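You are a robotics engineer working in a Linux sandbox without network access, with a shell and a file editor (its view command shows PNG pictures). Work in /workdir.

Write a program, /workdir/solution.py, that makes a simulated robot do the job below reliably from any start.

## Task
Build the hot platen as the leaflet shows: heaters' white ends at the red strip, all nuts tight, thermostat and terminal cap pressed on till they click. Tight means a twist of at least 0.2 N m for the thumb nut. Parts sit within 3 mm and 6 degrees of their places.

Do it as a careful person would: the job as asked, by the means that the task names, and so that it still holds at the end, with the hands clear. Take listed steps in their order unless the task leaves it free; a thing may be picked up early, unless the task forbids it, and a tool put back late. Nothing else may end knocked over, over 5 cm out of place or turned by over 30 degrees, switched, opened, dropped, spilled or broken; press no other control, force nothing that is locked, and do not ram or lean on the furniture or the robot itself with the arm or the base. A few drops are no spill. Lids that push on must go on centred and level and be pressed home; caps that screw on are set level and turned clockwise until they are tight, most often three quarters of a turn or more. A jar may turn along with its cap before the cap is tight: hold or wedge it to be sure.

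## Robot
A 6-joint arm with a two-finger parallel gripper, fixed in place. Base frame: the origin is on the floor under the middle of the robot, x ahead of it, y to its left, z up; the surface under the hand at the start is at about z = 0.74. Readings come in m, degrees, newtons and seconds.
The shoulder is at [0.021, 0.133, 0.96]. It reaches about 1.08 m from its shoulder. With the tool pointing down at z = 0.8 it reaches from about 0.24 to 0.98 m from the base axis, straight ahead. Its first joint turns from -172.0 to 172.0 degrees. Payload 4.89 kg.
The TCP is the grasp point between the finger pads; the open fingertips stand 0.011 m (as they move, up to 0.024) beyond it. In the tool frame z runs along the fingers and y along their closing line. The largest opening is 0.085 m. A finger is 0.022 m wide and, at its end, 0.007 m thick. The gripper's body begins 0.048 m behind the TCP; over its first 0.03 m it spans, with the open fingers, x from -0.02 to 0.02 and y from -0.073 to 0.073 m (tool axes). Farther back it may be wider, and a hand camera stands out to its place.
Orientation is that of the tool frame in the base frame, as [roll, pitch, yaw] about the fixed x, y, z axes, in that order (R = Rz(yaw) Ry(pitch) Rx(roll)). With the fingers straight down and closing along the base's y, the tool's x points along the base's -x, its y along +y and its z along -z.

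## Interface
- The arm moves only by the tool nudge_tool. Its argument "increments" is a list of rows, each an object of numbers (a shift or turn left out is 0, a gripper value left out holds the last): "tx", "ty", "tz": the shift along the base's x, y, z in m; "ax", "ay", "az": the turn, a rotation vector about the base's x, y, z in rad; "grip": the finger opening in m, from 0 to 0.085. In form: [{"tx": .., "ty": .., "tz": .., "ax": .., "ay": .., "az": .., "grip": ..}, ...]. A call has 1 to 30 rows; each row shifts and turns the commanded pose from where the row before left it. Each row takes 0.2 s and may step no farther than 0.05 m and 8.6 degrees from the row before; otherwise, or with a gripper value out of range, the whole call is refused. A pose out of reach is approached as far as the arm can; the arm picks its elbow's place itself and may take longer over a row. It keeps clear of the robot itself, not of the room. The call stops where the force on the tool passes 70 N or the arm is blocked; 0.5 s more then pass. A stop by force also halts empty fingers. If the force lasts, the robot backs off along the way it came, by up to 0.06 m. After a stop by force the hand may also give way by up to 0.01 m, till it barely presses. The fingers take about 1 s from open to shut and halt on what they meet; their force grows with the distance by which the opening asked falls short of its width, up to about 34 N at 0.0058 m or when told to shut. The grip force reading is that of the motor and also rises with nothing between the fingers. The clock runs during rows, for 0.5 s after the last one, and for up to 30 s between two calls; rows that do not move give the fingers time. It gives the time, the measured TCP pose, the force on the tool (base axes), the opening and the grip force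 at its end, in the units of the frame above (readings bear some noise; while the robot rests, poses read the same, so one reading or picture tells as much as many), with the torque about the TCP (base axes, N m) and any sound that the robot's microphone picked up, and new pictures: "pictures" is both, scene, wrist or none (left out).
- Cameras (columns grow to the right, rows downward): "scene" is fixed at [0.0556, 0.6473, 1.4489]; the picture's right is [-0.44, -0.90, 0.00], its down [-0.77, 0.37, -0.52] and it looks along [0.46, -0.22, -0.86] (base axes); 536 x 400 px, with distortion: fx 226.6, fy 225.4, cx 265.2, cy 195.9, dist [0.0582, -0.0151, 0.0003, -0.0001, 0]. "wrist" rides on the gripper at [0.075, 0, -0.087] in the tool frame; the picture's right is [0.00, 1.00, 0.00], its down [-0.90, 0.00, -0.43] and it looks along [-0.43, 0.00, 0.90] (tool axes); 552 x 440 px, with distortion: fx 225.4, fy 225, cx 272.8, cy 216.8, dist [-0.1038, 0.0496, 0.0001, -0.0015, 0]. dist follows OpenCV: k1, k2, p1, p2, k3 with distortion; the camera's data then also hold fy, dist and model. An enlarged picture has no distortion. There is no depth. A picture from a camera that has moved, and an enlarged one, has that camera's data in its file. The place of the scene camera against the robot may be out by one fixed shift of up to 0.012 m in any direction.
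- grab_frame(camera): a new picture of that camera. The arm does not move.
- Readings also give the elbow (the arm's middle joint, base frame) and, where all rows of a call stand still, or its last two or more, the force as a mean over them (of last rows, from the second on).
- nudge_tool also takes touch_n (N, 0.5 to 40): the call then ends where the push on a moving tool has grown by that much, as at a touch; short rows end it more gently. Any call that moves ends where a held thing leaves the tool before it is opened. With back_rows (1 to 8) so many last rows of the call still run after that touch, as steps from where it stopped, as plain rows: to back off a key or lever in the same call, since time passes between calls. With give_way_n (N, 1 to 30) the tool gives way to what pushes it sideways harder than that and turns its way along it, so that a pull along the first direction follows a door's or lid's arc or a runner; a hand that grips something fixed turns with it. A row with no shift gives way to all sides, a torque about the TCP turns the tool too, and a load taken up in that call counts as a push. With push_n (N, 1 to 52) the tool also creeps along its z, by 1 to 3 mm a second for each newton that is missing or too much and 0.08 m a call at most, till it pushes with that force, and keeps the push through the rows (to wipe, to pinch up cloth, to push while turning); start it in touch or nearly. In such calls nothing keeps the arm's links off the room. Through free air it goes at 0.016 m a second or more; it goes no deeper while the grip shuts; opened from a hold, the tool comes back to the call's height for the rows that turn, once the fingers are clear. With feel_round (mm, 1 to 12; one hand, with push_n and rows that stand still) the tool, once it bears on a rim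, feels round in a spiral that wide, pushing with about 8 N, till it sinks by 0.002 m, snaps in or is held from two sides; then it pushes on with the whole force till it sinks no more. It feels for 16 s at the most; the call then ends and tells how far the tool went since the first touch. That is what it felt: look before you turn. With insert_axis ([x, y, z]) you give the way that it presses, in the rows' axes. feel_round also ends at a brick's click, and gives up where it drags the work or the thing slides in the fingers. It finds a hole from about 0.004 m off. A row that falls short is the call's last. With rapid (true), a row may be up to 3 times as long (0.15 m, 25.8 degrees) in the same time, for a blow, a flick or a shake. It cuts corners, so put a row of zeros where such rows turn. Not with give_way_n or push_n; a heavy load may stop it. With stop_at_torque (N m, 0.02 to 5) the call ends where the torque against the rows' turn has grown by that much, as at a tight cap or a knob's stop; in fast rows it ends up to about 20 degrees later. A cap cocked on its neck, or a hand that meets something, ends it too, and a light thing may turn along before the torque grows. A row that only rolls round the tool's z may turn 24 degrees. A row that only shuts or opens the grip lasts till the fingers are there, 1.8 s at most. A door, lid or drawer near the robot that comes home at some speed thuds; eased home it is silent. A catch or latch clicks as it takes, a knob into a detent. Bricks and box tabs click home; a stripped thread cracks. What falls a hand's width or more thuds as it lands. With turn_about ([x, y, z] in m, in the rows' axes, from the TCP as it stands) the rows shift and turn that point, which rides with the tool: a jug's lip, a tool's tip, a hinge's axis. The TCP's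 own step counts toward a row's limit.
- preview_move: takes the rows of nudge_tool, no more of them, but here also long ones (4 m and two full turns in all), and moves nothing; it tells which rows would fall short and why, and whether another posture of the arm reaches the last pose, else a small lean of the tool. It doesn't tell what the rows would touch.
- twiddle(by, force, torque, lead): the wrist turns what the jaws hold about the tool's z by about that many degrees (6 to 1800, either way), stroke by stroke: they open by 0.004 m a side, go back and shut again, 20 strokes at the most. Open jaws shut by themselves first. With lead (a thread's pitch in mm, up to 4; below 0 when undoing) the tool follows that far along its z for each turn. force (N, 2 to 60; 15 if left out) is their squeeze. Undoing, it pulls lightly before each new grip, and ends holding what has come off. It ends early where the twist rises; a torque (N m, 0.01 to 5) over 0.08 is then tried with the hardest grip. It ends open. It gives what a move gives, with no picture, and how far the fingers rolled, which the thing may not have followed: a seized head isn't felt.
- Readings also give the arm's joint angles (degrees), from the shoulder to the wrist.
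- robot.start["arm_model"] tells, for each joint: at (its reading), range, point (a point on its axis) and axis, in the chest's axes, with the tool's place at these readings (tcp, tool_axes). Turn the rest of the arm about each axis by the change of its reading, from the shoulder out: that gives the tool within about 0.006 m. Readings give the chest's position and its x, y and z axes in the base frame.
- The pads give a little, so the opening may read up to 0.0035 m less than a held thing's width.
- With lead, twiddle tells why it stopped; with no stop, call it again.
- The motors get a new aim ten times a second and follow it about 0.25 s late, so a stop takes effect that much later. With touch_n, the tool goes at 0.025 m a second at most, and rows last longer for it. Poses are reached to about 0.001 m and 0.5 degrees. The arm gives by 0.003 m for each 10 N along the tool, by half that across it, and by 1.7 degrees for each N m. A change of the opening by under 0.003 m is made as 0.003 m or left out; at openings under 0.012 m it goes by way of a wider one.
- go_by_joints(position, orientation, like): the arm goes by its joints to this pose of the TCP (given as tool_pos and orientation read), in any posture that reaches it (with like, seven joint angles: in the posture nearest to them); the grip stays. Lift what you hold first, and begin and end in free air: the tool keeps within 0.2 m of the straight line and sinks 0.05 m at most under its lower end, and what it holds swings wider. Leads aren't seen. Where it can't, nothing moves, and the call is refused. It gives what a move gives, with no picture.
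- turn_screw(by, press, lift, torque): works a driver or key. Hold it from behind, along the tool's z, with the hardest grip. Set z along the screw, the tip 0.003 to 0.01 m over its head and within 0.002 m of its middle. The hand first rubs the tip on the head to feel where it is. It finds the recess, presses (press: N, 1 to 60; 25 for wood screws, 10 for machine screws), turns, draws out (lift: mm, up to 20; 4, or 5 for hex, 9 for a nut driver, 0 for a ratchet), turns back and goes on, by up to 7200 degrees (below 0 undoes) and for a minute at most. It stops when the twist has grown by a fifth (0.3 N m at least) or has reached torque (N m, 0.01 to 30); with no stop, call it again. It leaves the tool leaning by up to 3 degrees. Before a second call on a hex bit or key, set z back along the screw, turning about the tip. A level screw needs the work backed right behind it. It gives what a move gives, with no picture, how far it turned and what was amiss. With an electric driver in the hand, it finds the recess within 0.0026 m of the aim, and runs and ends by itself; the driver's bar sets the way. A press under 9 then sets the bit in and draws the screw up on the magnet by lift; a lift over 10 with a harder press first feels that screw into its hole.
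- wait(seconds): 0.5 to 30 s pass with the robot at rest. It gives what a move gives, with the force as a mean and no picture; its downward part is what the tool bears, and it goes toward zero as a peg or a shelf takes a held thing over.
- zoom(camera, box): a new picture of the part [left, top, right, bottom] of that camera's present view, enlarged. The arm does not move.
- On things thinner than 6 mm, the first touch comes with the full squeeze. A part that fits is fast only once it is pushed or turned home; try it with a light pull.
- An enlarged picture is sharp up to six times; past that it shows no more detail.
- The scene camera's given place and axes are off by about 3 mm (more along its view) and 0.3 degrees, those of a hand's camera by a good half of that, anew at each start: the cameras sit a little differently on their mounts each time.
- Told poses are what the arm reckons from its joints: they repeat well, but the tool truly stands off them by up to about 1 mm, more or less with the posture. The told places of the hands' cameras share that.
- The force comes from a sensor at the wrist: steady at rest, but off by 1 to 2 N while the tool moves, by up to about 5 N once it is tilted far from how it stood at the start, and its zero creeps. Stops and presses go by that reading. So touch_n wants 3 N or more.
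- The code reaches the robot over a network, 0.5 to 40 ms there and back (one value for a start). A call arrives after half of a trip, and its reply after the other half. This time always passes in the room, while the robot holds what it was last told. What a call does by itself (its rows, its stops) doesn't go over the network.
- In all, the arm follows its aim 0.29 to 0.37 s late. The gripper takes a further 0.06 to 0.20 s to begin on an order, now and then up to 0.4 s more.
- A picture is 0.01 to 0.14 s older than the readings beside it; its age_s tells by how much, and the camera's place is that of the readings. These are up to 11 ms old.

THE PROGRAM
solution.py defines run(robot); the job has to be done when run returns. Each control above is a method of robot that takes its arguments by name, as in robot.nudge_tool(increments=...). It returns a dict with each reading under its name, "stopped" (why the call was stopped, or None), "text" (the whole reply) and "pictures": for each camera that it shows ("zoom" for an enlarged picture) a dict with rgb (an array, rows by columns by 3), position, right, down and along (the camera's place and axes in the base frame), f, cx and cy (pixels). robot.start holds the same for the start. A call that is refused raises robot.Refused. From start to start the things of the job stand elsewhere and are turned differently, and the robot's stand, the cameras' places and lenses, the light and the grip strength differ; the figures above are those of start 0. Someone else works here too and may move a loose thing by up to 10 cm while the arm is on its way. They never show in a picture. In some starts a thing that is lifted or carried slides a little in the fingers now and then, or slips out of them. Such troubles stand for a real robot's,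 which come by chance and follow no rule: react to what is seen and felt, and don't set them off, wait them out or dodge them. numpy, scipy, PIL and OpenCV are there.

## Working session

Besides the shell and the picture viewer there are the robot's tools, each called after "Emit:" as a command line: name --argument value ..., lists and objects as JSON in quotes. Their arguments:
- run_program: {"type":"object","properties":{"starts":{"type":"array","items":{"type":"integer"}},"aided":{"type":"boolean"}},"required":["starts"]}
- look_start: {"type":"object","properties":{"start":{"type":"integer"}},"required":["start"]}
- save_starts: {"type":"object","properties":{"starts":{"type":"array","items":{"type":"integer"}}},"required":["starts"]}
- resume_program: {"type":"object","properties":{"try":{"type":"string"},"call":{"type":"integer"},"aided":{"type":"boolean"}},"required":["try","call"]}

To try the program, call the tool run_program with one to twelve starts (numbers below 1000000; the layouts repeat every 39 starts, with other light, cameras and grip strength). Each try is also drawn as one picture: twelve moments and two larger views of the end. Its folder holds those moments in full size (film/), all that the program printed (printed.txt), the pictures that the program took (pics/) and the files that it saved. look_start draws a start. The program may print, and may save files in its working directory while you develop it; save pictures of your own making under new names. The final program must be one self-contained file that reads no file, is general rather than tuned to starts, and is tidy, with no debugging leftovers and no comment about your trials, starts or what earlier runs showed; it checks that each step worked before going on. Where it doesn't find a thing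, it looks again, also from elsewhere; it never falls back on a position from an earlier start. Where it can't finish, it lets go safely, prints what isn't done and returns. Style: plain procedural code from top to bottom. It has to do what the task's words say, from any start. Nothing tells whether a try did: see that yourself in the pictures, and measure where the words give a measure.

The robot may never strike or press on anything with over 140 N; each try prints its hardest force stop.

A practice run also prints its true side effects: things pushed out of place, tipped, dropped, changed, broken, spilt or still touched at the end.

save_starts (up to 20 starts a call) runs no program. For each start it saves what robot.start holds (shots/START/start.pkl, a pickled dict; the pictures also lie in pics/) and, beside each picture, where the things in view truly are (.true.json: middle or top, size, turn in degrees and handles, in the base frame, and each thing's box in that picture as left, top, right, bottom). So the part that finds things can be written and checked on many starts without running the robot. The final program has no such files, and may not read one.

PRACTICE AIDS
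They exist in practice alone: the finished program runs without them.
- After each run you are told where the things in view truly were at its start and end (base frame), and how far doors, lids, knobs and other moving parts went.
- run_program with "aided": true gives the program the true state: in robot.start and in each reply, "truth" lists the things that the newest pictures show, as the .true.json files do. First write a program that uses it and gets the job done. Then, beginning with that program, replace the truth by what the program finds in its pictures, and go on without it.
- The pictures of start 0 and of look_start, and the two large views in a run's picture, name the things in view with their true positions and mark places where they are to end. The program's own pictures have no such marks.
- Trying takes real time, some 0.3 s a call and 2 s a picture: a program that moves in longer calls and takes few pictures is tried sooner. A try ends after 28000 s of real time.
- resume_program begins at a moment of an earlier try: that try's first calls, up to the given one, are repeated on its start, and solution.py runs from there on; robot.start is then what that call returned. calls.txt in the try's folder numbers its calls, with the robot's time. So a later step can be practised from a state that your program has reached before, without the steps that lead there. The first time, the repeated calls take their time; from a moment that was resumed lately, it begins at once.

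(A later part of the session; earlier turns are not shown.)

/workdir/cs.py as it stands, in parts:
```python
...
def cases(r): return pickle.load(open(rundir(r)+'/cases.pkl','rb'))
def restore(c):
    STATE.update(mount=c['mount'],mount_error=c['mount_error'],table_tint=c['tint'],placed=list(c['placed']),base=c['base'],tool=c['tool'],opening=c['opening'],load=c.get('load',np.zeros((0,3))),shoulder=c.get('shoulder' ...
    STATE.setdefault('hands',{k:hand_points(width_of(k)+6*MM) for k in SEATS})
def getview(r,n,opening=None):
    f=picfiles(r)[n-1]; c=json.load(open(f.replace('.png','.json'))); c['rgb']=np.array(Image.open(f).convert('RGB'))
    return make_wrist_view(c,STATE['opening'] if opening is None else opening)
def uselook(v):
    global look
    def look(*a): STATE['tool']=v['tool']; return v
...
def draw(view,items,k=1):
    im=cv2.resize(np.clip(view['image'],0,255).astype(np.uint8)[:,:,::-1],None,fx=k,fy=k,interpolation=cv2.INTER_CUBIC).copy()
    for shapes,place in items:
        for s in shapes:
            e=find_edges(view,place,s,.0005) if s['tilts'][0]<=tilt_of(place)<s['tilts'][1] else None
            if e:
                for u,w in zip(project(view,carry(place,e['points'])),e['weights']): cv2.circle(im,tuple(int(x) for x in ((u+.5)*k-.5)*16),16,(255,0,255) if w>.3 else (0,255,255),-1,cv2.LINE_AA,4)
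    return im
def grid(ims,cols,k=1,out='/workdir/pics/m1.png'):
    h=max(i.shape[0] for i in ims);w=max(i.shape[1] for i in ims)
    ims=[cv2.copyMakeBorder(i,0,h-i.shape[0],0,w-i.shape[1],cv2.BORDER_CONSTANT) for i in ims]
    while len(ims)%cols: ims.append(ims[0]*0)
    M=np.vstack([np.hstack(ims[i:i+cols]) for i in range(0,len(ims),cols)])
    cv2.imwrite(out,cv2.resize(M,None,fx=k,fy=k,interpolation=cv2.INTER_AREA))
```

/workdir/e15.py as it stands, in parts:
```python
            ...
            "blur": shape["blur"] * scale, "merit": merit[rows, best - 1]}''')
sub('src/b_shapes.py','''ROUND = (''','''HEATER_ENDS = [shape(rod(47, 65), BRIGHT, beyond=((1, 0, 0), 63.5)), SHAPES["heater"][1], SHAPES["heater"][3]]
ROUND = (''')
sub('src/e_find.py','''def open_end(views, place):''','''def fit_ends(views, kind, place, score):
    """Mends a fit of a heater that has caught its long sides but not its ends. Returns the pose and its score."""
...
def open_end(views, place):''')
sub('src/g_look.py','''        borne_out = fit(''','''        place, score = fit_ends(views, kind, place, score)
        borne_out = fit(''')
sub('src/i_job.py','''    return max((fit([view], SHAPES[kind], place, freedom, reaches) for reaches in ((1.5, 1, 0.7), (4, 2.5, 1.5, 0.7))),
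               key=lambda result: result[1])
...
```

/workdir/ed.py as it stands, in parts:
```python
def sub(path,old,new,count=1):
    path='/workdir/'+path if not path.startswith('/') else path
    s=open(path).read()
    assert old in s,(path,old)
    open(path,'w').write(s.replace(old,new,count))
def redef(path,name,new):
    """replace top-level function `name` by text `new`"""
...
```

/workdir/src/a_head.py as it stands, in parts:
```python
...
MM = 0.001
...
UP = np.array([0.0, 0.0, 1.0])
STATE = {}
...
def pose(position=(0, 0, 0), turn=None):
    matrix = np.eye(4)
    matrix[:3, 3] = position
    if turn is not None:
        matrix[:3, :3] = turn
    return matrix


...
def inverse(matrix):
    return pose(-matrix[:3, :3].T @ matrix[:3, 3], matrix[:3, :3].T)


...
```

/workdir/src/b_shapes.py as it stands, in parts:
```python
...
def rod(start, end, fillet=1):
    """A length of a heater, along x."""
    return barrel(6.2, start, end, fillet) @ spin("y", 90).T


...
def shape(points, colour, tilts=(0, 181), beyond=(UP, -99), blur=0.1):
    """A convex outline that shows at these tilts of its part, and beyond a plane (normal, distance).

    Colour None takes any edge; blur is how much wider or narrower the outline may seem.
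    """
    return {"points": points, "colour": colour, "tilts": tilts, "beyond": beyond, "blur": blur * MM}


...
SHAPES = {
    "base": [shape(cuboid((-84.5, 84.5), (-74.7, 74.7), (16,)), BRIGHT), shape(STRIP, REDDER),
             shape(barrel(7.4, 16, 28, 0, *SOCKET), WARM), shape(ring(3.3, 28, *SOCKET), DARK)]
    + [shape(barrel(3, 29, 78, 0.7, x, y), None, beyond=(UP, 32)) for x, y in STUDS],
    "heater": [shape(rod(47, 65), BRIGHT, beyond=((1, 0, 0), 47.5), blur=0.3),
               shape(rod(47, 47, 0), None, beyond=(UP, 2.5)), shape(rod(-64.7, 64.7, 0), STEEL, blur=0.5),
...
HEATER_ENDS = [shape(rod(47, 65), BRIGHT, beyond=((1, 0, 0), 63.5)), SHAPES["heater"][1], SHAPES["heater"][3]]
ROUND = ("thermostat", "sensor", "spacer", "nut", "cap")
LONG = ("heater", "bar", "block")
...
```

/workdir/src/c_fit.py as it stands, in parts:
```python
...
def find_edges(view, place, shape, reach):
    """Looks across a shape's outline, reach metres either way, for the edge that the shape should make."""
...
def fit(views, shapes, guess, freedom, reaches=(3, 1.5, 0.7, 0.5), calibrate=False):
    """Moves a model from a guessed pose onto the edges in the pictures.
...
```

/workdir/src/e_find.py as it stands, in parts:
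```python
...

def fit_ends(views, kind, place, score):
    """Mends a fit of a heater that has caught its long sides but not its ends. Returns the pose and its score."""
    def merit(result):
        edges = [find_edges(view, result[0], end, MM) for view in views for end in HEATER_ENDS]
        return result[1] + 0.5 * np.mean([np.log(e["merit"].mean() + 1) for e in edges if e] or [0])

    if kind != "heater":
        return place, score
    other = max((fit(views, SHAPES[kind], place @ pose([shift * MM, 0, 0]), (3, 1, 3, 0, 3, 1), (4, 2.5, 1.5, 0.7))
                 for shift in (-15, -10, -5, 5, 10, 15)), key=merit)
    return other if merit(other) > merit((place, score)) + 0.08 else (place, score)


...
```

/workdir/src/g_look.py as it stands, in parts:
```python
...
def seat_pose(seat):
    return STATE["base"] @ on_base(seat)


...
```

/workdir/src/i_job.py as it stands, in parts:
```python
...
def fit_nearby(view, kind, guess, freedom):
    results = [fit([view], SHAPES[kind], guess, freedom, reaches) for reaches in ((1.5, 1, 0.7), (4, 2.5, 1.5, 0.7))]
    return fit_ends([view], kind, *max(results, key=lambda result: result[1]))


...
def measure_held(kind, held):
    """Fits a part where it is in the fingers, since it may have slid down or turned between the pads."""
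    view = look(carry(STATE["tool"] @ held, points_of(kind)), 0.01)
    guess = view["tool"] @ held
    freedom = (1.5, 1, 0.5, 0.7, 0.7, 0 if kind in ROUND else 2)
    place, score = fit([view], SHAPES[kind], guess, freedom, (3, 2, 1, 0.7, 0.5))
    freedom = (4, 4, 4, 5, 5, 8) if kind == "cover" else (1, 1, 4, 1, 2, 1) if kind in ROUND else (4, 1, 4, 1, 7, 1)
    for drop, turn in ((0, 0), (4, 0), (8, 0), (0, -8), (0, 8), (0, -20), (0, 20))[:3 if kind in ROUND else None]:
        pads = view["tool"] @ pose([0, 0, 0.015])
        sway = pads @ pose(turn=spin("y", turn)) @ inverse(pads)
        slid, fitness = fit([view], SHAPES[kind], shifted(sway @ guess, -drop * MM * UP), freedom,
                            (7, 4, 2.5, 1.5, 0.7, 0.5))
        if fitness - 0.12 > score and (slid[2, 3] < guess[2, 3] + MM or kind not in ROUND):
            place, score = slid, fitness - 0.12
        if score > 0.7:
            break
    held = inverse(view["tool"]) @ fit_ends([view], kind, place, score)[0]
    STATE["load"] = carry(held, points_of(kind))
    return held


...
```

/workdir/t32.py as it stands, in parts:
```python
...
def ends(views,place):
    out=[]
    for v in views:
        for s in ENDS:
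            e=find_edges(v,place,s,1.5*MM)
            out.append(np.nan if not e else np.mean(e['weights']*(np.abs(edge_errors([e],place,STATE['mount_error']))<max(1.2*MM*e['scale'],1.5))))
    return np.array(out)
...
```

```bash
cd /workdir; cat dev.py; cat t33.py; cat ed.py; cat sm.py; cat t31.py
```

```text
# ---- development logging (never part of the final program)
import warnings; warnings.filterwarnings("ignore", "Gimbal")
import functools, time as _time, pickle as _pickle
np.set_printoptions(suppress=True, linewidth=250, precision=2)
_LOG = open("log.txt", "w", buffering=1)
_D = {"clock": 0, "pics": 0, "calls": 0, "depth": 0, "truth": None}
def _show(P):
    return str(np.round(np.r_[(P[:3, 3]) * 1e3, Rotation.from_matrix(P[:3, :3]).as_euler('xyz', degrees=True)], 1)).replace('  ', ' ').replace('  ', ' ')
def _fmt(x):
    if isinstance(x, np.ndarray):
        return _show(x) if x.shape == (4, 4) else str(np.round(x * 1e3).astype(int)) if x.size <= 3 else '~'
    if isinstance(x, (tuple, list)): return '(' + ','.join(map(_fmt, x[:6])) + ')'
    if isinstance(x, dict): return '{}'
    if isinstance(x, (float, np.floating)): return '%.3g' % x
    return str(x)[:70]
def _log(*a): print('%6.0f c%d p%d ' % (_D["clock"], _D["calls"], _D["pics"]) + ' ' * _D["depth"] + ' '.join(map(str, a)), file=_LOG)
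def _wrap(name, args=True, enter=False):
    fn = globals()[name]
    @functools.wraps(fn)
    def inner(*a, **k):
        if enter: _log('>', name, ' '.join(map(_fmt, a)))
        _D["depth"] += 1; t = _time.process_time()
        try: r = fn(*a, **k)
        finally: _D["depth"] -= 1
        t = _time.process_time() - t
        _log(name, ' '.join(map(_fmt, a)) if args and not enter else '', '->', _fmt(r), '[%.0fs cpu]' % t if t > 4 else '')
        return r
    globals()[name] = inner
for _n in ("table_bearings", "calibrate", "recover_base", "refit", "offset_in_seat", "tighten", "press_on_top", "resting_places", "plan_grasp", "take", "lower", "finish", "set_down", "shove", "lay_flat", "pick_out", "skirt_platen", "sightings", "line_up"): _wrap(_n, _n in ("sightings", "offset_in_seat"))
for _n in ("inspect", "survey", "add_part"): _wrap(_n, enter=True)
_fit = fit
def fit(*a, **k):
    r = _fit(*a, **k); _D.setdefault("fits", []).append(r[1]); return r
def _scored(name, what):
    fn = globals()[name]
    def inner(*a, **k):
        _D["fits"] = []; b = STATE.get("base"); r = fn(*a, **k)
        _log(name, what(a, r, b), 'best %.2f of %d' % (max(_D["fits"] + [0]), len(_D["fits"]))); return r
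    globals()[name] = inner
_scored("track_base", lambda a, r, b: _show(inverse(b) @ STATE["base"]))
_scored("measure_held", lambda a, r, b: _show(r) + ' d' + _show(inverse(a[1]) @ r))
_scored("aim_at", lambda a, r, b: _show(inverse(seat_pose(a[1])) @ r))
_scored("offset_in_seat", lambda a, r, b: '')
_scored("recover_base", lambda a, r, b: _show(inverse(b) @ STATE["base"]))
_scored("calibrate", lambda a, r, b: _show(STATE["base"]) + str(STATE["mount_error"] * 1e3))
_look = look
def look(*a):
    t = STATE["tool"]; v = _look(*a); d = difference(t, v["tool"])
    if np.abs(d[:3]).max() > 0.0004 or np.abs(d[3:]).max() > 0.003: _log('   drift', d[:3] * 1e3, np.degrees(d[3:]))
    return v
_identify = identify
def identify(views, *a):
    r = _identify(views, *a)
    if len(views) > 1: _log('identify', _fmt(r))
    return r
_NAMES = {'cartridge heater': 'heater', 'heat sensor': 'sensor', 'copper clamp bar': 'bar', 'insulating block': 'block', 'platen cover': 'cover', 'white spacer': 'spacer', 'safety thermostat': 'thermostat', 'terminal cap': 'cap', 'thumb nut': 'nut'}
_MID = dict(heater=0, sensor=14.5, bar=5, block=6, cover=27.5, spacer=7, thermostat=9, cap=9, nut=7.5)
_CASES = []
def _truth(kind, place):
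    if place is None or kind not in _MID: return None
    c = carry(place, [0, 0, _MID[kind] * MM]); T = [t for t in _D["truth"] or [] if _NAMES.get(t["name"]) == kind]
    t = min(T, key=lambda t: np.linalg.norm(c - t["centre"]), default=None)
    if t and np.linalg.norm(c - t["centre"]) < 0.04:
        _log('    vs truth', np.round((c - t["centre"]) * 1e3, 1), 'tilt', t.get("tilt"), '%.1f' % tilt_of(place)); return t
def _case(name, place_of):
    fn = globals()[name]
    def inner(*a, **k):
        before = dict(load=STATE["load"], shoulder=STATE["shoulder"], tool=STATE["tool"], base=STATE.get("base"), p0=_D["pics"]); r = fn(*a, **k)
        place = place_of(a, r)
        _CASES.append(dict(name=name, args=a, result=r if name != "inspect" else r and r[0], pic=_D["pics"], truth=a and _truth(a[0], place), mount=STATE["mount"], mount_error=STATE["mount_error"], opening=STATE["opening"], tint=STATE["table_tint"], placed=list(STATE["placed"]), base_after=STATE.get("base"), **before))
        return r
    globals()[name] = inner
_case("inspect", lambda a, r: r and r[0]); _case("refit", lambda a, r: r[0]); _case("measure_held", lambda a, r: STATE["tool"] @ r)
_case("track_base", lambda a, r: None); _case("recover_base", lambda a, r: None); _case("offset_in_seat", lambda a, r: None if r is None else seat_pose(a[1]) @ r); _case("aim_at", lambda a, r: None)
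_plan_way = plan_way
def plan_way(kind, place, ground, targets):
    r = _plan_way(kind, place, ground, targets); t = r[0][1]
    if t is not None and crowding(t, STATE["hands"][kind], ground) > 3: _log("crowded %.0f" % crowding(t, STATE["hands"][kind], ground))
    return r
_lower = lower
def lower(kind, goal):
    _D["goal"] = goal; _log('start', _show(inverse(pose(goal[:3, 3])) @ STATE["tool"]))
    return _lower(kind, goal)
class _Robot:
    def __init__(s, r): s._r = r
    def __getattr__(s, n):
        f = getattr(s._r, n)
        if n in ("start", "Refused"): return f
        def g(**k):
            r = f(**k); _D["calls"] += 1; _D["clock"] = r.get("clock", _D["clock"]); _D["pics"] += bool(r.get("pictures"))
            if n == "zoom": _D["truth"] = r.get("truth")
            if n not in ("zoom", "grab_frame") and (r["stopped"] or r.get("heard") or n != "nudge_tool" or "push_n" in k or max(map(abs, r["force"])) > 6):
                g0 = _D.get("goal", np.eye(4))[:3, 3]
                _log('  .', n, {a: b for a, b in k.items() if a not in ("increments", "insert_axis")}, np.round((r["tool_pos"] - g0) * 1e3, 1), 'F', r["force"], r.get("mean force", ''), r["gripper_width"], r.get("heard") or '', r.get("fingers rolled", ''), (r["stopped"] or '')[:75])
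            return r
        return g
_run = run
def run(robot):
    try: _run(_Robot(robot))
    finally: _pickle.dump(_CASES, open("cases.pkl", "wb")); _log('END', STATE.get("placed") and len(STATE["placed"]))
_move = move
def move(*goals, **k):
    r = _move(*goals, **k)
    if r and k.get("touch_n") in (7, 8, 12) and "force" in r:
        _log("   TOUCH at", _show(inverse(goals[-1]) @ STATE["tool"]), "lean %.0f" % lean_of(STATE["tool"])); _look(carry(STATE["tool"], [0, 0, 0.02]), 0.035)
    return r
from cs import *
import cs,sys,glob
res={};rng=np.random.default_rng(0)
cs.stand_over=lambda *a:None; cs.track_base=lambda:None
for d in sorted(glob.glob('runs/041*')):
    r=d.split('/')[1]
    for c in cases(r):
        if not c['args'] or not isinstance(c['args'][0],str) or c['args'][0]!='heater' or c['result'] is None or c['name'] in('aim_at','inspect'): continue
        for s in (0,rng.choice([-1,1])*rng.uniform(4,14)):
            restore(c); STATE['base']=c['base_after']; v=getview(r,c['pic']); uselook(v); S=pose([s*MM,0,0])
            if c['name']=='refit': e=inverse(c['result'][0])@refit('heater',c['args'][1]@S,3)[0]
            if c['name']=='measure_held': e=inverse(c['result'])@measure_held('heater',c['args'][1]@S)
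            if c['name']=='offset_in_seat':
                P=seat_pose(c['args'][1])@c['result']; STATE['base']=STATE['base']@pose([0,s*MM,0]); o=offset_in_seat(*c['args'])
                e=np.eye(4) if o is None and s else inverse(P)@seat_pose(c['args'][1])@o
            res.setdefault((c['name'],s!=0),[]).append((np.abs(e[:3,3]).max()*1e3,r[9:],c['pic'],round(s,1),show(e)))
for k,v in res.items():
    v.sort(key=lambda x:-x[0]); print(k,np.percentile([x[0] for x in v],[50,75,90]))
    for x in v[:4]:
        if x[0]>1: print('    %.2f'%x[0],*x[1:])
def sub(path,old,new,count=1):
    path='/workdir/'+path if not path.startswith('/') else path
    s=open(path).read()
    assert old in s,(path,old)
    open(path,'w').write(s.replace(old,new,count))
def redef(path,name,new):
    """replace top-level function `name` by text `new`"""
    import re
    path='/workdir/'+path
    s=open(path).read()
    m=re.search(r'^def %s\(.*?(?=^\S|\Z)'%name,s,re.S|re.M) 
    start=s.index('def %s('%name) if s.startswith('def %s('%name) else s.index('\ndef %s('%name)+1
    n=re.search(r'\n\n\n(?=\S)',s[start:])
    end=start+n.start()+1 if n else len(s)
    open(path,'w').write(s[:start]+new.strip('\n')+'\n'+s[end:] if new.strip() else s[:start]+s[end+2:])
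"""anomaly-only summary of runs: sm.py RUNPREFIX [width]"""
import sys,glob,re,numpy as np
W=int(sys.argv[2]) if len(sys.argv)>2 else 260
for d in sorted(glob.glob('/workdir/runs/%s*'%sys.argv[1]),key=lambda d:int(d.split('start')[-1])):
    try: L=open(d+'/log.txt').read().splitlines()
    except OSError: print(d,'no log'); continue
    print('==',d.split('/')[-1],L[-1].strip(),'|',open(d+'/printed.txt').read().strip().splitlines()[-1][:150])
    ev=[];kind='base';p0=0;t0=0;nones=0
    for l in L:
        m=re.match(r'\s*(\d+) c(\d+) p(\d+) +(.*)',l)
        if not m: continue
        t,c,p,s=int(m[1]),int(m[2]),int(m[3]),re.sub(' +',' ',m[4]); w=s.split()
        nums=lambda x:[float(v) for v in re.findall(r'-?\d+\.?\d*',x)]
        if s.startswith('> survey') and t>5: ev.append('SURVEY@p%d'%p)
        if s.startswith('> inspect'): kind=w[2]
        if s.startswith('inspect -> None'): ev.append('n%d'%p)
        if s.startswith('> add_part'): p0=p;t0=t
        if s.startswith('calibrate [') and float(w[-3])<.65: ev.append('calib %s'%w[-3])
        if s.startswith('plan_grasp'):
            v=s.split('(')[1].split(',')[0]
            if float(v)>14: ev.append('c'+v)
        if s.startswith('crowded'): ev.append('cr'+w[1])
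        if s.startswith('FORCED'): ev.append('[DROP %s]'%w[3])
        if s.startswith('> add_part'):
            q=nums(s.split('[')[1].split(']')[0]); tl=np.degrees(np.arccos(np.cos(np.radians(q[3]))*np.cos(np.radians(q[4]))))
            if tl>8 or q[2]>762: ev.append('<tilt%d z%d>'%(tl,q[2]-740))
        if s.startswith('take -> None'): ev.append('TAKEFAIL@p%d'%p)
        if s.startswith('refit') and nums(s.split('],')[1])[0]<.5: ev.append('refit %s@p%d'%(nums(s.split('],')[1])[0],p))
        if s.startswith('measure_held'):
            dd=nums(s.split(' d[')[1].split(']')[0])
            if max(map(abs,dd[:3]))>2.5 or max(map(abs,dd[3:5]))>3 or float(w[-3])<.4: ev.append('slid%s s%s@p%d'%(str([round(x) for x in dd]).replace(' ',''),w[-3],p))
        if s.startswith(('track_base [','recover_base [')):
            dd=nums(s.split('[')[1].split(']')[0])
            if max(map(abs,dd))>3.5 or float(w[-3])<.52: ev.append('%s%s s%s@p%d'%(w[0][:5],str([round(dd[i]) for i in (0,1,5)]).replace(' ',''),w[-3],p))
        if s.startswith('vs truth'):
            dd=nums(s.split('[')[1].split(']')[0])
            if max(map(abs,dd))>2.6: ev.append('err%s@p%d'%(str([round(x) for x in dd]).replace(' ',''),p))
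        if s.startswith('line_up') and s.rstrip().endswith('None)'): pass
        if s.startswith('lower -> False'): ev.append('LOWERFAIL@p%d'%p)
        if s.startswith('finish -> False'): ev.append('FINISHFAIL@p%d'%p)
        if s.startswith('tighten -> False'): ev.append('TIGHTFAIL')
        for k in ('set_down','shove','press_on_top','lay_flat','pick_out'):
            if s.startswith(k): ev.append(k)
        if s.startswith('. '):
            if 'feel_round' in s: ev.append('feel')
            if re.search("'touch_n': (12|7|8)",s) and 'stopped' in s: ev.append('touch%s@c%d'%(re.search(r"'touch_n': (\d+)",s)[1],c))
            for k in ('thud','crack','left the','blocked','passed','short'):
                if k in s: ev.append('%s@c%d'%(k.upper(),c))
        if s.startswith('add_part'):
            ok='True' in s
            if ev and (not ok or set(ev)!={'feel'}): print(('  %4ds p%d %s %s: '%(t0,p0,kind,'ok' if ok else 'NO')+' '.join(ev))[:W])
            ev=[]
    if ev: print(('  end: '+kind+' '+' '.join(ev))[:W])
from cs import *
import sys
r=sys.argv[1]; ims=[]
for p in map(int,sys.argv[2].split(',')):
    c=[c for c in cases(r) if c['pic']==p and c['name'] in('refit','measure_held','offset_in_seat','inspect','aim_at')][0]; restore(c); v=getview(r,p); k=c['args'][0]
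    P={'refit':lambda:c['result'][0],'inspect':lambda:c['result'],'aim_at':lambda:c['result'],'measure_held':lambda:v['tool']@c['result'],'offset_in_seat':lambda:seat_pose(c['args'][1])@c['result']}[c['name']]()
    ims.append(draw(v,[(SHAPES[k] if c['name']!='aim_at' else [PEGS[k]],P)],2))
grid(ims,int(sys.argv[3]),float(sys.argv[4])/2)
```

```bash
cd /workdir; cat cs.py; cat bench.py; cat cross.py; cat pq.py; cat keep.sh; cat mkres.py; df -h /workdir | tail -1; ls runs/041_start57 runs/041_start57/pics | head -30
```

```text
"""offline replay of saved cases with the current src"""
import glob,json,pickle,numpy as np,cv2
from PIL import Image
exec(''.join(open(f).read() for f in sorted(glob.glob('/workdir/src/*.py'))))
np.set_printoptions(suppress=True,linewidth=220,precision=2)
def rundir(r): return sorted(glob.glob("/workdir/runs/%s*"%r),key=len)[0]
def picfiles(r): return sorted(glob.glob(rundir(r)+'/pics/*zoom*.png'),key=lambda f:int(f.split('/')[-1].split('_')[0]))
def cases(r): return pickle.load(open(rundir(r)+'/cases.pkl','rb'))
def restore(c):
    STATE.update(mount=c['mount'],mount_error=c['mount_error'],table_tint=c['tint'],placed=list(c['placed']),base=c['base'],tool=c['tool'],opening=c['opening'],load=c.get('load',np.zeros((0,3))),shoulder=c.get('shoulder',np.array([.06,0,.96])),failed=[],leads=[],rejected=[])
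    STATE.setdefault('hands',{k:hand_points(width_of(k)+6*MM) for k in SEATS})
def getview(r,n,opening=None):
    f=picfiles(r)[n-1]; c=json.load(open(f.replace('.png','.json'))); c['rgb']=np.array(Image.open(f).convert('RGB'))
    return make_wrist_view(c,STATE['opening'] if opening is None else opening)
def uselook(v):
    global look
    def look(*a): STATE['tool']=v['tool']; return v
def show(P): return np.round(np.r_[P[:3,3]*1e3,Rotation.from_matrix(P[:3,:3]).as_euler('xyz',degrees=True)],1)
def draw(view,items,k=1):
    im=cv2.resize(np.clip(view['image'],0,255).astype(np.uint8)[:,:,::-1],None,fx=k,fy=k,interpolation=cv2.INTER_CUBIC).copy()
    for shapes,place in items:
        for s in shapes:
            e=find_edges(view,place,s,.0005) if s['tilts'][0]<=tilt_of(place)<s['tilts'][1] else None
            if e:
                for u,w in zip(project(view,carry(place,e['points'])),e['weights']): cv2.circle(im,tuple(int(x) for x in ((u+.5)*k-.5)*16),16,(255,0,255) if w>.3 else (0,255,255),-1,cv2.LINE_AA,4)
    return im
def grid(ims,cols,k=1,out='/workdir/pics/m1.png'):
    h=max(i.shape[0] for i in ims);w=max(i.shape[1] for i in ims)
    ims=[cv2.copyMakeBorder(i,0,h-i.shape[0],0,w-i.shape[1],cv2.BORDER_CONSTANT) for i in ims]
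    while len(ims)%cols: ims.append(ims[0]*0)
    M=np.vstack([np.hstack(ims[i:i+cols]) for i in range(0,len(ims),cols)])
    cv2.imwrite(out,cv2.resize(M,None,fx=k,fy=k,interpolation=cv2.INTER_AREA))
"""replays inspect() on saved picture pairs: bench.py RUN... ; prints only changes/anomalies"""
exec(open('cs.py').read())
import sys,time
def replay(r,c,point=None):
    restore(c); STATE['opening']=.085; V=[getview(r,c.get('wide',c['pic']-1),.085),getview(r,c['pic'],.085)]
    global look,stand_over,overview
    def overview(p): return V[0]
    def stand_over(*a): pass
    def look(*a): return V[1]
    kind=c['args'][0]
    if point is None: point=carry(c['result'],patch_middle(kind))
    sc=[]; _id=identify
    def spy(views,*a):
        res=_id(views,*a); sc.append((len(views),round(float(res[1]),2))); return res
    globals()['identify']=spy
    try: f=inspect(kind,point)
    finally: globals()['identify']=_id
    return f and f[0],sc
if __name__=='__main__':
  for d in sorted(sum([glob.glob('/workdir/runs/%s*'%p) for p in sys.argv[2:]],[])):
    r=d.split('/')[-1]; out=[]
    for c in cases(r):
        if c['name']!='inspect' or c['result'] is None: continue
        kind=c['args'][0]
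        if not eval(sys.argv[1],dict(globals(),kind=kind,tilt=tilt_of(c['result']),c=c)): continue
        P,sc=replay(r,c)
        if P is None: out.append('%s p%d LOST %s'%(kind,c['pic'],sc[:5])); continue
        ax=2 if kind in ROUND else 0
        da=angle_between(P[:3,ax],c['result'][:3,ax]); da=min(da,180-da) if kind in('spacer','bar','block') else da
        t=c['truth']; dt=np.abs(carry(P,[0,0,dict(heater=0,sensor=14.5,bar=5,block=6,cover=27.5,spacer=7,thermostat=9,cap=9,nut=7.5).get(kind,0)*MM])-t['centre']).max()*1e3 if t else -1
        out.append('%s%d:%.2f/%.2f%s%s'%(kind[:2],c['pic'],max(s for n,s in sc if n==1),max(s for n,s in sc if n==2),' TURN%d'%da if da>4 else '',' ERR%.1f'%dt if dt>2 else ''))
    print(r[4:],' '.join(out))
"""cross-confusion: run finder B on the picture pair of a part of a later kind A"""
import sys; args=sys.argv[1:]; sys.argv=['x']; src=open('bench.py').read(); exec(src[:src.index("if __name__")])
from multiprocessing import Pool
order=list(SEATS)
def job(r):
    out=[]; n=0
    for c in cases(r):
        if c['name']!='inspect' or c['result'] is None or c['args'][0]=='base': continue
        A=c['args'][0]; pt=carry(c['result'],patch_middle(A))
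        for B in order[:order.index(A)]:
            if (B in ROUND)!=(A in ROUND): continue
            c2=dict(c,args=(B,pt)); P,sc=replay(r,c2,pt); n+=1
            if P is not None: out.append('%s as %s p%d tilt%d d%d %s'%(A,B,c['pic'],tilt_of(P),1e3*apart(carry(P,patch_middle(B)),pt),max(s for k,s in sc if k==2)))
    return r,n,out
R=[d.split('/')[-1] for p in args for d in sorted(glob.glob('runs/%s*'%p))]
with Pool(2) as p:
    for r,n,out in p.imap(job,R): print(r,n,out)
"""pq.py RUNPREFIX cols scale start:pic,pic start:pic ... -> pics/m1.png"""
import sys,glob,cv2,numpy as np
cols=int(sys.argv[2]); k=float(sys.argv[3]); ims=[]
for a in sys.argv[4:]:
    s,ps=a.split(':'); run='/workdir/runs/%s_start%s'%(sys.argv[1],s)
    fs=sorted(glob.glob(run+'/pics/*zoom*.png'),key=lambda f:int(f.split('/')[-1].split('_')[0]))
    for n in ps.split(','):
        im=cv2.resize(cv2.imread(fs[int(n)-1]),(int(552*k),int(443*k)),interpolation=cv2.INTER_AREA); cv2.putText(im,s+':'+n,(4,18),0,.6,(0,255,255),2); ims.append(im)
while len(ims)%cols: ims.append(ims[0]*0)
cv2.imwrite('/workdir/pics/m1.png',np.vstack([np.hstack(ims[i:i+cols]) for i in range(0,len(ims),cols)]))
#!/bin/bash
# copies a run's pictures out of runs/ so that they survive a restart
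cd /workdir; for d in runs/$1*; do n=$(basename $d); mkdir -p kept/$n; cp -r $d/pics kept/$n/img; done; du -sh kept
"""mkres.py RUN PIC [stop_after_n_placed]: builds solution.py that resumes with the state saved at that picture's case"""
import sys,pickle,re,subprocess,numpy as np
r,p=sys.argv[1],int(sys.argv[2]); more=int(sys.argv[3]) if len(sys.argv)>3 else 1
C=pickle.load(open('runs/%s/cases.pkl'%r,'rb')); c=min((c for c in C if c['name']=='inspect' and c['pic']>=p),key=lambda c:c['pic'])
L=open('runs/%s/log.txt'%r).read()
call=int(re.search(r' c(\d+) p%d +> inspect'%c['p0'],L)[1]); b=re.search(r'table_bearings.*\[ *(-?\d+) +(-?\d+)',L)
S=dict(mount=c['mount'].tolist(),mount_error=c['mount_error'].tolist(),table_tint=c['tint'].tolist(),base=c['base'].tolist(),shoulder=c['shoulder'].tolist(),bearings=[int(b[1])/1e3,int(b[2])/1e3])
open('resume.py','w').write('''
class _Stop(Exception): pass
_S, _PLACED, _LEAD, _MORE = %r, %r, %r, %d
def _resumed(robot):
    lens = robot.grab_frame(camera="wrist")["pictures"]["wrist"]; _D["pics"] = 0
    STATE.update({k: np.array(v) for k, v in _S.items()}, robot=robot, lens=lens, load=np.zeros((0, 3)), clicked=False, hands={kind: hand_points(width_of(kind) + 6 * MM) for kind in SEATS}, placed=list(_PLACED), failed=[], survey=[])
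    call("wait", seconds=0.5)
    try: assemble()
    except _Stop: pass
    print([(k, len(free_seats(k))) for k in SEATS if free_seats(k)])
_run = _resumed
_list_leads, _search, _survey = list_leads, search, survey
def list_leads(kind):
    _list_leads(kind)
    if not _D.get("led"): STATE["leads"].insert(0, np.array(_LEAD)); _D["led"] = True
def search(kind):
    if len(STATE["placed"]) >= len(_PLACED) + _MORE or _D["calls"] > 220: raise _Stop
    return _search(kind)
_add_part = add_part
def add_part(kind, place, tops):
    if _MORE > 1 and not _D.get("set back"):
        _D["set back"] = True; STATE["leads"].insert(0, carry(place, patch_middle(kind))); return False
    return _add_part(kind, place, tops)
def survey(radii, spare):
    if len(radii) > 2: raise _Stop
    _survey(radii, spare)
'''%(S,c['placed'],c['args'][1].tolist(),more))
subprocess.run(['./build.sh','dev','resume']); print('call',call,c['args'][0],c['args'][1].round(3))
/dev/vda        252G  4.4G   77G   6% /
runs/041_start57:
calls.txt
cases.pkl
film
film.png
log.txt
pics
printed.txt
solution.py

runs/041_start57/pics:
000_scene.json
000_scene.png
000_wrist.json
000_wrist.png
003_zoom.json
003_zoom.png
006_zoom.json
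006_zoom.png
008_zoom.json
008_zoom.png
010_zoom.json
010_zoom.png
013_zoom.json
013_zoom.png
015_zoom.json
015_zoom.png
017_zoom.json
017_zoom.png
020_zoom.json
```

```bash
cd /workdir; python sm.py 041 330
```

```text
== 041_start39 1529 c636 p175 END 20 | The platen is built.
== 041_start41 1655 c699 p202 END 20 | The platen is built.
    74s p22 heater ok: slid[0,0,0,0,4,0] s0.82@p24
   219s p51 heater NO: n42 n45 n46 n47 n48 cinf cinf shove
   252s p55 heater NO: cinf set_down
== 041_start42 1500 c620 p175 END 20 | The platen is built.
== 041_start43 1769 c730 p194 END 20 | The platen is built.
   367s p78 block NO: refit 0.345@p79 slid[0,0,0,0,-1,0] s0.28@p80 feel feel feel LOWERFAIL@p81 slid[-1,0,-3,0,11,0] s0.31@p82 slid[0,0,0,0,0,0] s0.33@p84 feel feel feel LOWERFAIL@p85 slid[0,0,0,0,0,-1] s0.28@p86 feel feel feel LOWERFAIL@p87 set_down
   672s p101 block ok: c29.7 c29.7 slid[-2,0,23,0,18,0] s0.54@p104 slid[2,2,-9,0,-4,-1] s0.48@p106
   853s p143 cover ok: slid[-1,-1,-6,0,1,3] s0.98@p145
== 041_start44 1572 c629 p183 END 20 | The platen is built.
   510s p100 spacer NO: refit 0.0144@p101 TAKEFAIL@p101
== 041_start47 1688 c678 p195 END 20 | The platen is built.
   185s p43 heater NO: LEFT THE@c122
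   565s p122 spacer ok: track[0,0,0] s0.50@p127
   680s p143 nut ok: feel feel feel LOWERFAIL@p147 feel feel feel LOWERFAIL@p150
== 041_start48 1511 c598 p175 END 20 | The platen is built.
   535s p108 spacer ok: track[0,0,0] s0.50@p113
== 041_start53 1637 c653 p186 END 20 | The platen is built.
    74s p22 heater NO: c25.5 set_down
  1579s p178 cap ok: press_on_top
== 041_start54 1633 c655 p198 END 20 | The platen is built.
   188s p45 heater ok: cr6
   229s p52 thermostat NO: refit 0.000835@p53 TAKEFAIL@p53
   671s p141 cover NO: LEFT THE@c437
== 041_start55 1533 c599 p177 END 20 | The platen is built.
== 041_start57 1419 c977 p299 END 14 | Not done: cover (1), nut (4), cap (1)
   207s p46 heater ok: n42 slid[0,0,-6,0,3,-1] s0.70@p48
   445s p88 block NO: feel FINISHFAIL@p93
   488s p96 block NO: <tilt4 z43> FINISHFAIL@p100 FINISHFAIL@p105
   529s p108 block NO: <tilt4 z43> FINISHFAIL@p112 FINISHFAIL@p117
   569s p120 block ok: <tilt4 z44>
   650s p143 spacer NO: FINISHFAIL@p149
   689s p152 spacer NO: <tilt0 z60> FINISHFAIL@p154 FINISHFAIL@p160
   720s p163 spacer NO: <tilt0 z60> track[0,0,0] s0.51@p168 FINISHFAIL@p169
   758s p172 spacer NO: <tilt0 z59> FINISHFAIL@p174 FINISHFAIL@p180
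   787s p183 spacer ok: <tilt0 z60>
   858s p202 cover NO: feel FINISHFAIL@p205
   916s p208 cover NO: recov[0,0,0] s0.25@p206 <tilt2 z44> FINISHFAIL@p209 FINISHFAIL@p212
   954s p215 cover NO: recov[0,0,0] s0.25@p213 <tilt3 z44> FINISHFAIL@p216 FINISHFAIL@p219
   996s p223 cover NO: recov[0,0,0] s0.24@p220 n221 <tilt3 z43> FINISHFAIL@p224 FINISHFAIL@p227
  1036s p230 cover NO: recov[0,0,0] s0.23@p228 <tilt3 z44> FINISHFAIL@p231 FINISHFAIL@p234
  1071s p237 cover NO: recov[0,0,0] s0.26@p235 <tilt2 z43> FINISHFAIL@p238 FINISHFAIL@p241
  1111s p244 cover NO: recov[0,0,0] s0.22@p242 <tilt3 z44> FINISHFAIL@p245 FINISHFAIL@p248
  1154s p252 cover NO: recov[0,0,0] s0.24@p249 n250 <tilt2 z43> FINISHFAIL@p253 FINISHFAIL@p256
  1193s p259 cover NO: recov[0,0,0] s0.22@p257 <tilt2 z44> FINISHFAIL@p260 FINISHFAIL@p263
  1232s p266 cover NO: recov[0,0,0] s0.24@p264 <tilt3 z44> FINISHFAIL@p267 FINISHFAIL@p270
  1271s p273 cover NO: recov[0,0,0] s0.25@p271 <tilt3 z43> FINISHFAIL@p274 FINISHFAIL@p277
  1310s p280 cover NO: recov[0,0,0] s0.25@p278 <tilt3 z43> FINISHFAIL@p281 FINISHFAIL@p284
  1349s p287 cover NO: recov[0,0,0] s0.23@p285 <tilt3 z43> FINISHFAIL@p288 FINISHFAIL@p291
  1388s p294 cover NO: recov[0,0,0] s0.23@p292 <tilt3 z43> FINISHFAIL@p295 FINISHFAIL@p298
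  end: cover recov[0,0,0] s0.25@p299
== 041_start97 1639 c619 p179 END 20 | The platen is built.
   661s p131 nut ok: TIGHTFAIL
```

```bash
cd /workdir; cp -r src src_v4; cat > e16.py <<'EOF'
from ed import *
redef('src/e_find.py','fit_ends','''
def fit_ends(views, kind, place, score, play=1):
    """Mends a fit of a heater that has caught its long sides but not its ends. Returns the pose and its score."""
    def merit(result):
        edges = [find_edges(view, result[0], end, MM) for view in views for end in HEATER_ENDS]
        return result[1] + 0.5 * np.mean([np.log(e["merit"].mean() + 1) for e in edges if e] or [0])

    if kind != "heater":
        return place, score
    guesses = [place @ pose([shift * MM, 0, 0]) for shift in (-15, -10, -5, 5, 10, 15)]
    other = max((fit(views, SHAPES[kind], guess, (3, 1, play, 0, play, 1), (4, 2.5, 1.5, 0.7)) for guess in guesses),
                key=merit)
    differs = abs((inverse(place) @ other[0])[0, 3]) > 3 * MM
    return other if differs and merit(other) > merit((place, score)) + 0.08 else (place, score)
''')
sub('src/g_look.py','fit_ends(views, kind, place, score)','fit_ends(views, kind, place, score, 3)')
sub('src/i_job.py','''    place, score = fit([view], SHAPES[kind], guess, freedom, (3, 2, 1, 0.7, 0.5))
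''','''    place, score = fit_ends([view], kind, *fit([view], SHAPES[kind], guess, freedom, (3, 2, 1, 0.7, 0.5)))
''')
EOF
python e16.py; time python t33.py
```

```text
('refit', False) [0. 0. 0.]
    8.18 57 47 0 [-8.2  0.1 -0.1 -0.   0.6 -0.1]
('refit', np.True_) [0.28 0.54 1.21]
    8.19 57 47 5.3 [-8.2  0.1 -0.1  0.   0.5 -0.1]
    1.39 97 25 9.0 [ 1.4 -0.  -0.8 -0.   0.6  0. ]
    1.33 55 32 13.8 [ 1.3  0.  -0.9 -0.   0.6 -0. ]
    1.32 42 23 -6.3 [ 1.3 -0.  -0.9  0.   0.5  0. ]
('measure_held', False) [0. 0. 0.]
    7.97 57 48 0 [-8.  -0.   5.3  0.1 -3.  -0.1]
    6.20 41 24 0 [-6.2  0.   0.2  0.  -3.3  0.1]
('measure_held', np.True_) [0.24 0.84 1.06]
    7.98 57 48 4.7 [-8.  -0.   5.3  0.1 -2.8 -0.1]
    6.15 41 24 -4.3 [-6.1  0.1 -0.1  0.  -3.5  0.1]
    2.10 97 40 -6.0 [ 2.1 -0.  -1.1  0.   0.6  0. ]
    2.07 97 47 13.6 [ 2.1  0.  -0.9 -0.   0.7 -0. ]
('offset_in_seat', False) [0. 0. 0.]
    9.30 57 51 0 [-9.3  0.4  0.7  0.  -0.3 -0.2]
('offset_in_seat', np.True_) [1.1  1.43 1.9 ]
    9.35 57 51 -12.7 [-9.4  0.4  0.8  0.  -0.3 -0.2]
    2.74 47 41 11.2 [-2.7 -0.   1.6 -0.  -1.2 -0. ]
    2.46 43 48 11.6 [-2.5 -0.   1.7 -0.  -1.   0. ]
    2.39 48 48 -12.5 [-2.4  1.4  0.9  0.  -0.4 -0.1]
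real	0m52.202s
user	0m52.257s
sys	0m0.096s
```

```bash
cd /workdir; grep -E " p(2[1-8]) " runs/041_start41/log.txt | cut -c1-210; cat > t34.py <<'EOF'
from cs import *
r='041_start41'; ims=[]
for c in cases(r):
    if c['pic'] in (23,24) and c['name'] in('refit','measure_held'):
        restore(c); v=getview(r,c['pic']); uselook(v)
        if c['name']=='refit': ims.append(draw(v,[(SHAPES['heater'],c['result'][0])],2))
        else:
            ims.append(draw(v,[(SHAPES['heater'],v['tool']@c['result'])],2))
            ims.append(draw(v,[(SHAPES['heater'],v['tool']@measure_held(*c['args']))],2))
grid(ims,3,.55)
EOF
python t34.py
```

```text
    71 c43 p21  sightings ({}) heater -> (([348 749 752],16),([417 682 752],44),([441 654 752],44)) 
    74 c45 p22     drift [-0.01 -0.07 -0.24] [-0.24  0.08 -0.06]
    74 c45 p22  identify ([345.1 748.1 754.2 -0.1 3.6 14.5],1.01)
    74 c45 p22  identify ([345.1 748.2 754.2 -0. 3.6 14.5],1)
    74 c45 p22 inspect  -> ([345.1 748.1 754.2 -0.1 3.6 14.5],({},{})) 
    74 c45 p22 > add_part heater [345.1 748.1 754.2 -0.1 3.6 14.5] ({},{})
    74 c45 p22  plan_grasp  -> (4.27,[ 345.1 748.2 774.6 180.  0. -165.5],2,[ 496.7 519.9 781.4 -180.  3.6 -135.2]) 
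    83 c49 p23   refit  -> ([345.1 747.8 754.2 -0. 3.6 14.9],0.788) 
    88 c52 p23  take  -> [ 0.6 -0. 20.8 180. -3.8 180. ] 
    94 c56 p24   measure_held [ 0.3 -0.1 21.2 180. -7.9 -179.7] d[ 0.3 -0.1 -0.4 -0. 4. -0.3] best 0.82 of 8
    94 c57 p25   track_base [-0.1 -0.3 0. 0. -0. -0. ] best 0.91 of 1
    94 c57 p25   aim_at [0. 0. 0. 0. 0. 0.] best 0.00 of 0
    96 c58 p25  line_up  -> ([ 0.3 -0.1 21.2 180. -7.9 -179.7],[ 495.4 518.8 782.1 -180.  7.9 -134.9]) 
    96 c58 p25  start [ 0. -0.2 14.2 179.9 8. -134.7]
   100 c60 p25     . nudge_tool {'touch_n': 5} [-0.2  0.8  0.4] F [-0.6, 0.1, 0.4]  0.0124   stopped in row 3: the force on the tool changed by as much as was asked; th
   100 c60 p25  lower  -> True 
   102 c63 p26   track_base [-0. 0.2 0. 0. -0. -0. ] best 0.90 of 1
   102 c64 p27   offset_in_seat heater (-46.8,0,22.2,90) 0 -> [ 0.1 1.6 0.1 -0. -0.2 0. ] 
   102 c64 p27   offset_in_seat  best 0.78 of 2
   102 c64 p27  finish  -> True 
   102 c64 p27 add_part  -> True 
   102 c64 p27 > inspect heater [418 686 752]
   107 c66 p28     drift [-0.32 -0.34 -0.44] [-0.22  0.1   0.01]
   107 c66 p28  sightings ({}) heater -> (([475 564 752],44),([418 680 752],44),([441 652 752],44)) 
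```

View /workdir/pics/m1.png

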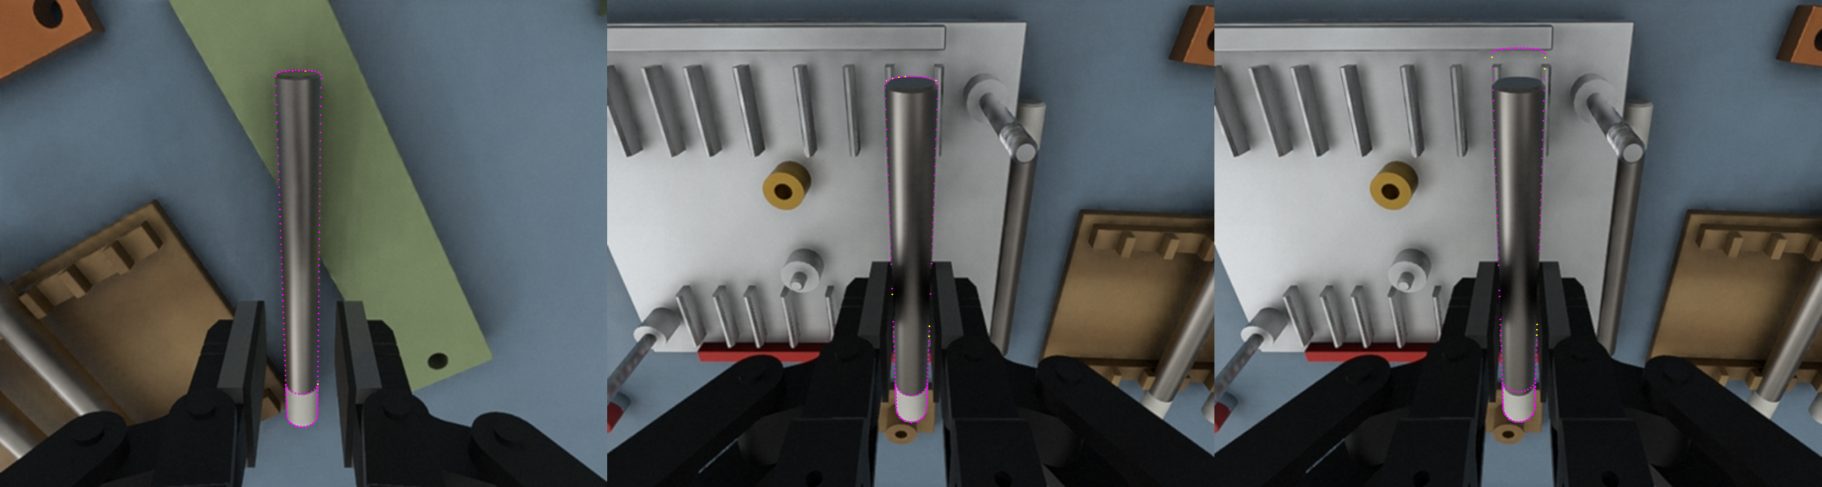

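```bash
cd /workdir; cat > e17.py <<'EOF'
from ed import *
redef('src/e_find.py','fit_ends','''
def ends_merit(views, place):
    """How much sharper the edges across a heater are at its ends than just short of them."""
    def sharpness(shapes, reach):
        edges = [find_edges(view, place, across, reach * MM) for view in views for across in shapes]
        return np.mean([np.log(e["merit"].mean() + 1) for e in edges if e] or [1])

    return 0.5 * sharpness(HEATER_ENDS, 1) - 0.35 * sharpness(HEATER_PLAIN, 5)


def fit_ends(views, kind, place, score, guess, play=1):
    """Mends a fit of a heater that has caught its long sides but not its ends. Returns the pose and its score."""
    def merit(result):
        return result[1] + ends_merit(views, result[0])

    if kind != "heater":
        return place, score
    other = max((fit(views, SHAPES[kind], guess @ pose([shift * MM, 0, 0]), (3, 1, play, 0, play, 1), (4, 2.5, 1.5, 0.7))
                 for shift in (-15, -10, -5, 5, 10, 15)), key=merit)
    differs = abs((inverse(place) @ other[0])[0, 3]) > 3 * MM
    return other if differs and merit(other) > merit((place, score)) + 0.08 else (place, score)
''')
sub('src/b_shapes.py','ROUND = (','HEATER_PLAIN = [shape(rod(x, x, 0), None, beyond=(UP, 2.5)) for x in (-55, 38)]\nROUND = (')
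sub('src/g_look.py','fit_ends(views, kind, place, score, 3)','fit_ends(views, kind, place, score, place, 3)')
sub('src/i_job.py','''    place, score = fit_ends([view], kind, *fit([view], SHAPES[kind], guess, freedom, (3, 2, 1, 0.7, 0.5)))
''','''    place, score = fit([view], SHAPES[kind], guess, freedom, (3, 2, 1, 0.7, 0.5))
''')
sub('src/i_job.py','fit_ends([view], kind, place, score)[0]','fit_ends([view], kind, place, score, guess)[0]')
sub('src/i_job.py','key=lambda result: result[1]))\n','key=lambda result: result[1]), guess)\n')
EOF
python e17.py; time python t33.py; cat > t35.py <<'EOF'
from cs import *
import glob
M=[]
for d in sorted(glob.glob('runs/041*')):
    r=d.split('/')[1]
    for c in cases(r):
        if not c['args'] or not isinstance(c['args'][0],str) or c['args'][0]!='heater' or c['result'] is None or c['name'] in('aim_at','inspect'): continue
        restore(c); STATE['base']=c['base_after']; v=getview(r,c['pic'])
        P={'refit':lambda:c['result'][0],'measure_held':lambda:v['tool']@c['result'],'offset_in_seat':lambda:seat_pose(c['args'][1])@c['result']}[c['name']]()
        M.append((c['name'],ends_merit([v],P),r[9:],c['pic'],max(ends_merit([v],P@pose([s*MM,0,0])) for s in (-12,-9,-6,-4,4,6,9,12))))
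for n in ('refit','measure_held','offset_in_seat'):
    m=sorted(x[1:] for x in M if x[0]==n); print(n,np.percentile([x[0] for x in m],[10,50,90]),[(round(x[0],2),x[1],x[2]) for x in m[:5]],'wrong',np.percentile([x[3] for x in m],[10,50,90,100]))
EOF
python t35.py
```

```text
('refit', False) [0. 0. 0.]
    7.61 57 47 0 [-7.6  1.4 -0.6  0.   0.7 -1.4]
('refit', np.True_) [0.26 0.53 1.2 ]
    7.57 57 47 5.3 [-7.6  1.2 -0.6  0.   0.7 -1.3]
    1.34 55 32 13.8 [ 1.3  0.  -0.9  0.   0.6 -0. ]
    1.33 97 25 9.0 [ 1.3 -0.  -0.8  0.   0.6  0. ]
    1.29 42 23 -6.3 [ 1.3 -0.  -0.9  0.   0.5  0. ]
('measure_held', False) [0. 0. 0.]
    8.82 57 48 0 [-8.8 -0.   4.7  0.1 -2.5 -0.1]
('measure_held', np.True_) [0.3  1.16 2.08]
    8.83 57 48 4.7 [-8.8 -0.   4.7  0.1 -2.5 -0.1]
    8.04 48 24 -6.3 [-0.2 -0.2 -8.   0.  -5.4  0.3]
    7.37 39 38 4.0 [ 1.5  0.3 -7.4  0.  -9.  -0.3]
    6.15 41 24 -4.3 [-6.1  0.1 -0.1  0.  -3.5  0.1]
('offset_in_seat', False) [0. 0. 0.]
    7.79 57 51 0 [-7.8  0.3 -0.2 -0.   0.4 -0. ]
('offset_in_seat', np.True_) [0.66 1.46 1.9 ]
    9.35 57 51 -12.7 [-9.4  0.4  0.8  0.  -0.3 -0.2]
    2.74 47 41 11.2 [-2.7 -0.   1.7 -0.  -1.2 -0. ]
    2.46 43 48 11.6 [-2.5  0.9  1.5  0.  -1.1 -1. ]
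    2.35 44 48 -12.9 [-2.3  0.1  0.7  0.  -0.8 -0.1]
refit [0.53 0.64 0.7 ] [(np.float64(0.05), '57', 47), (np.float64(0.49), '48', 30), (np.float64(0.52), '53', 24), (np.float64(0.52), '48', 23), (np.float64(0.53), '48', 37)] wrong [0.09 0.12 0.2  0.54]
measure_held [0.53 0.59 0.7 ] [(np.float64(0.38), '53', 25), (np.float64(0.5), '48', 38), (np.float64(0.51), '57', 48), (np.float64(0.53), '43', 45), (np.float64(0.53), '43', 24)] wrong [0.23 0.29 0.34 0.4 ]
offset_in_seat [0.57 0.66 0.79] [(np.float64(-0.12), '57', 51), (np.float64(0.51), '48', 48), (np.float64(0.52), '39', 34), (np.float64(0.52), '48', 34), (np.float64(0.53), '48', 41)] wrong [0.15 0.21 0.25 0.59]
real	0m50.520s
user	0m50.534s
sys	0m0.140s
```

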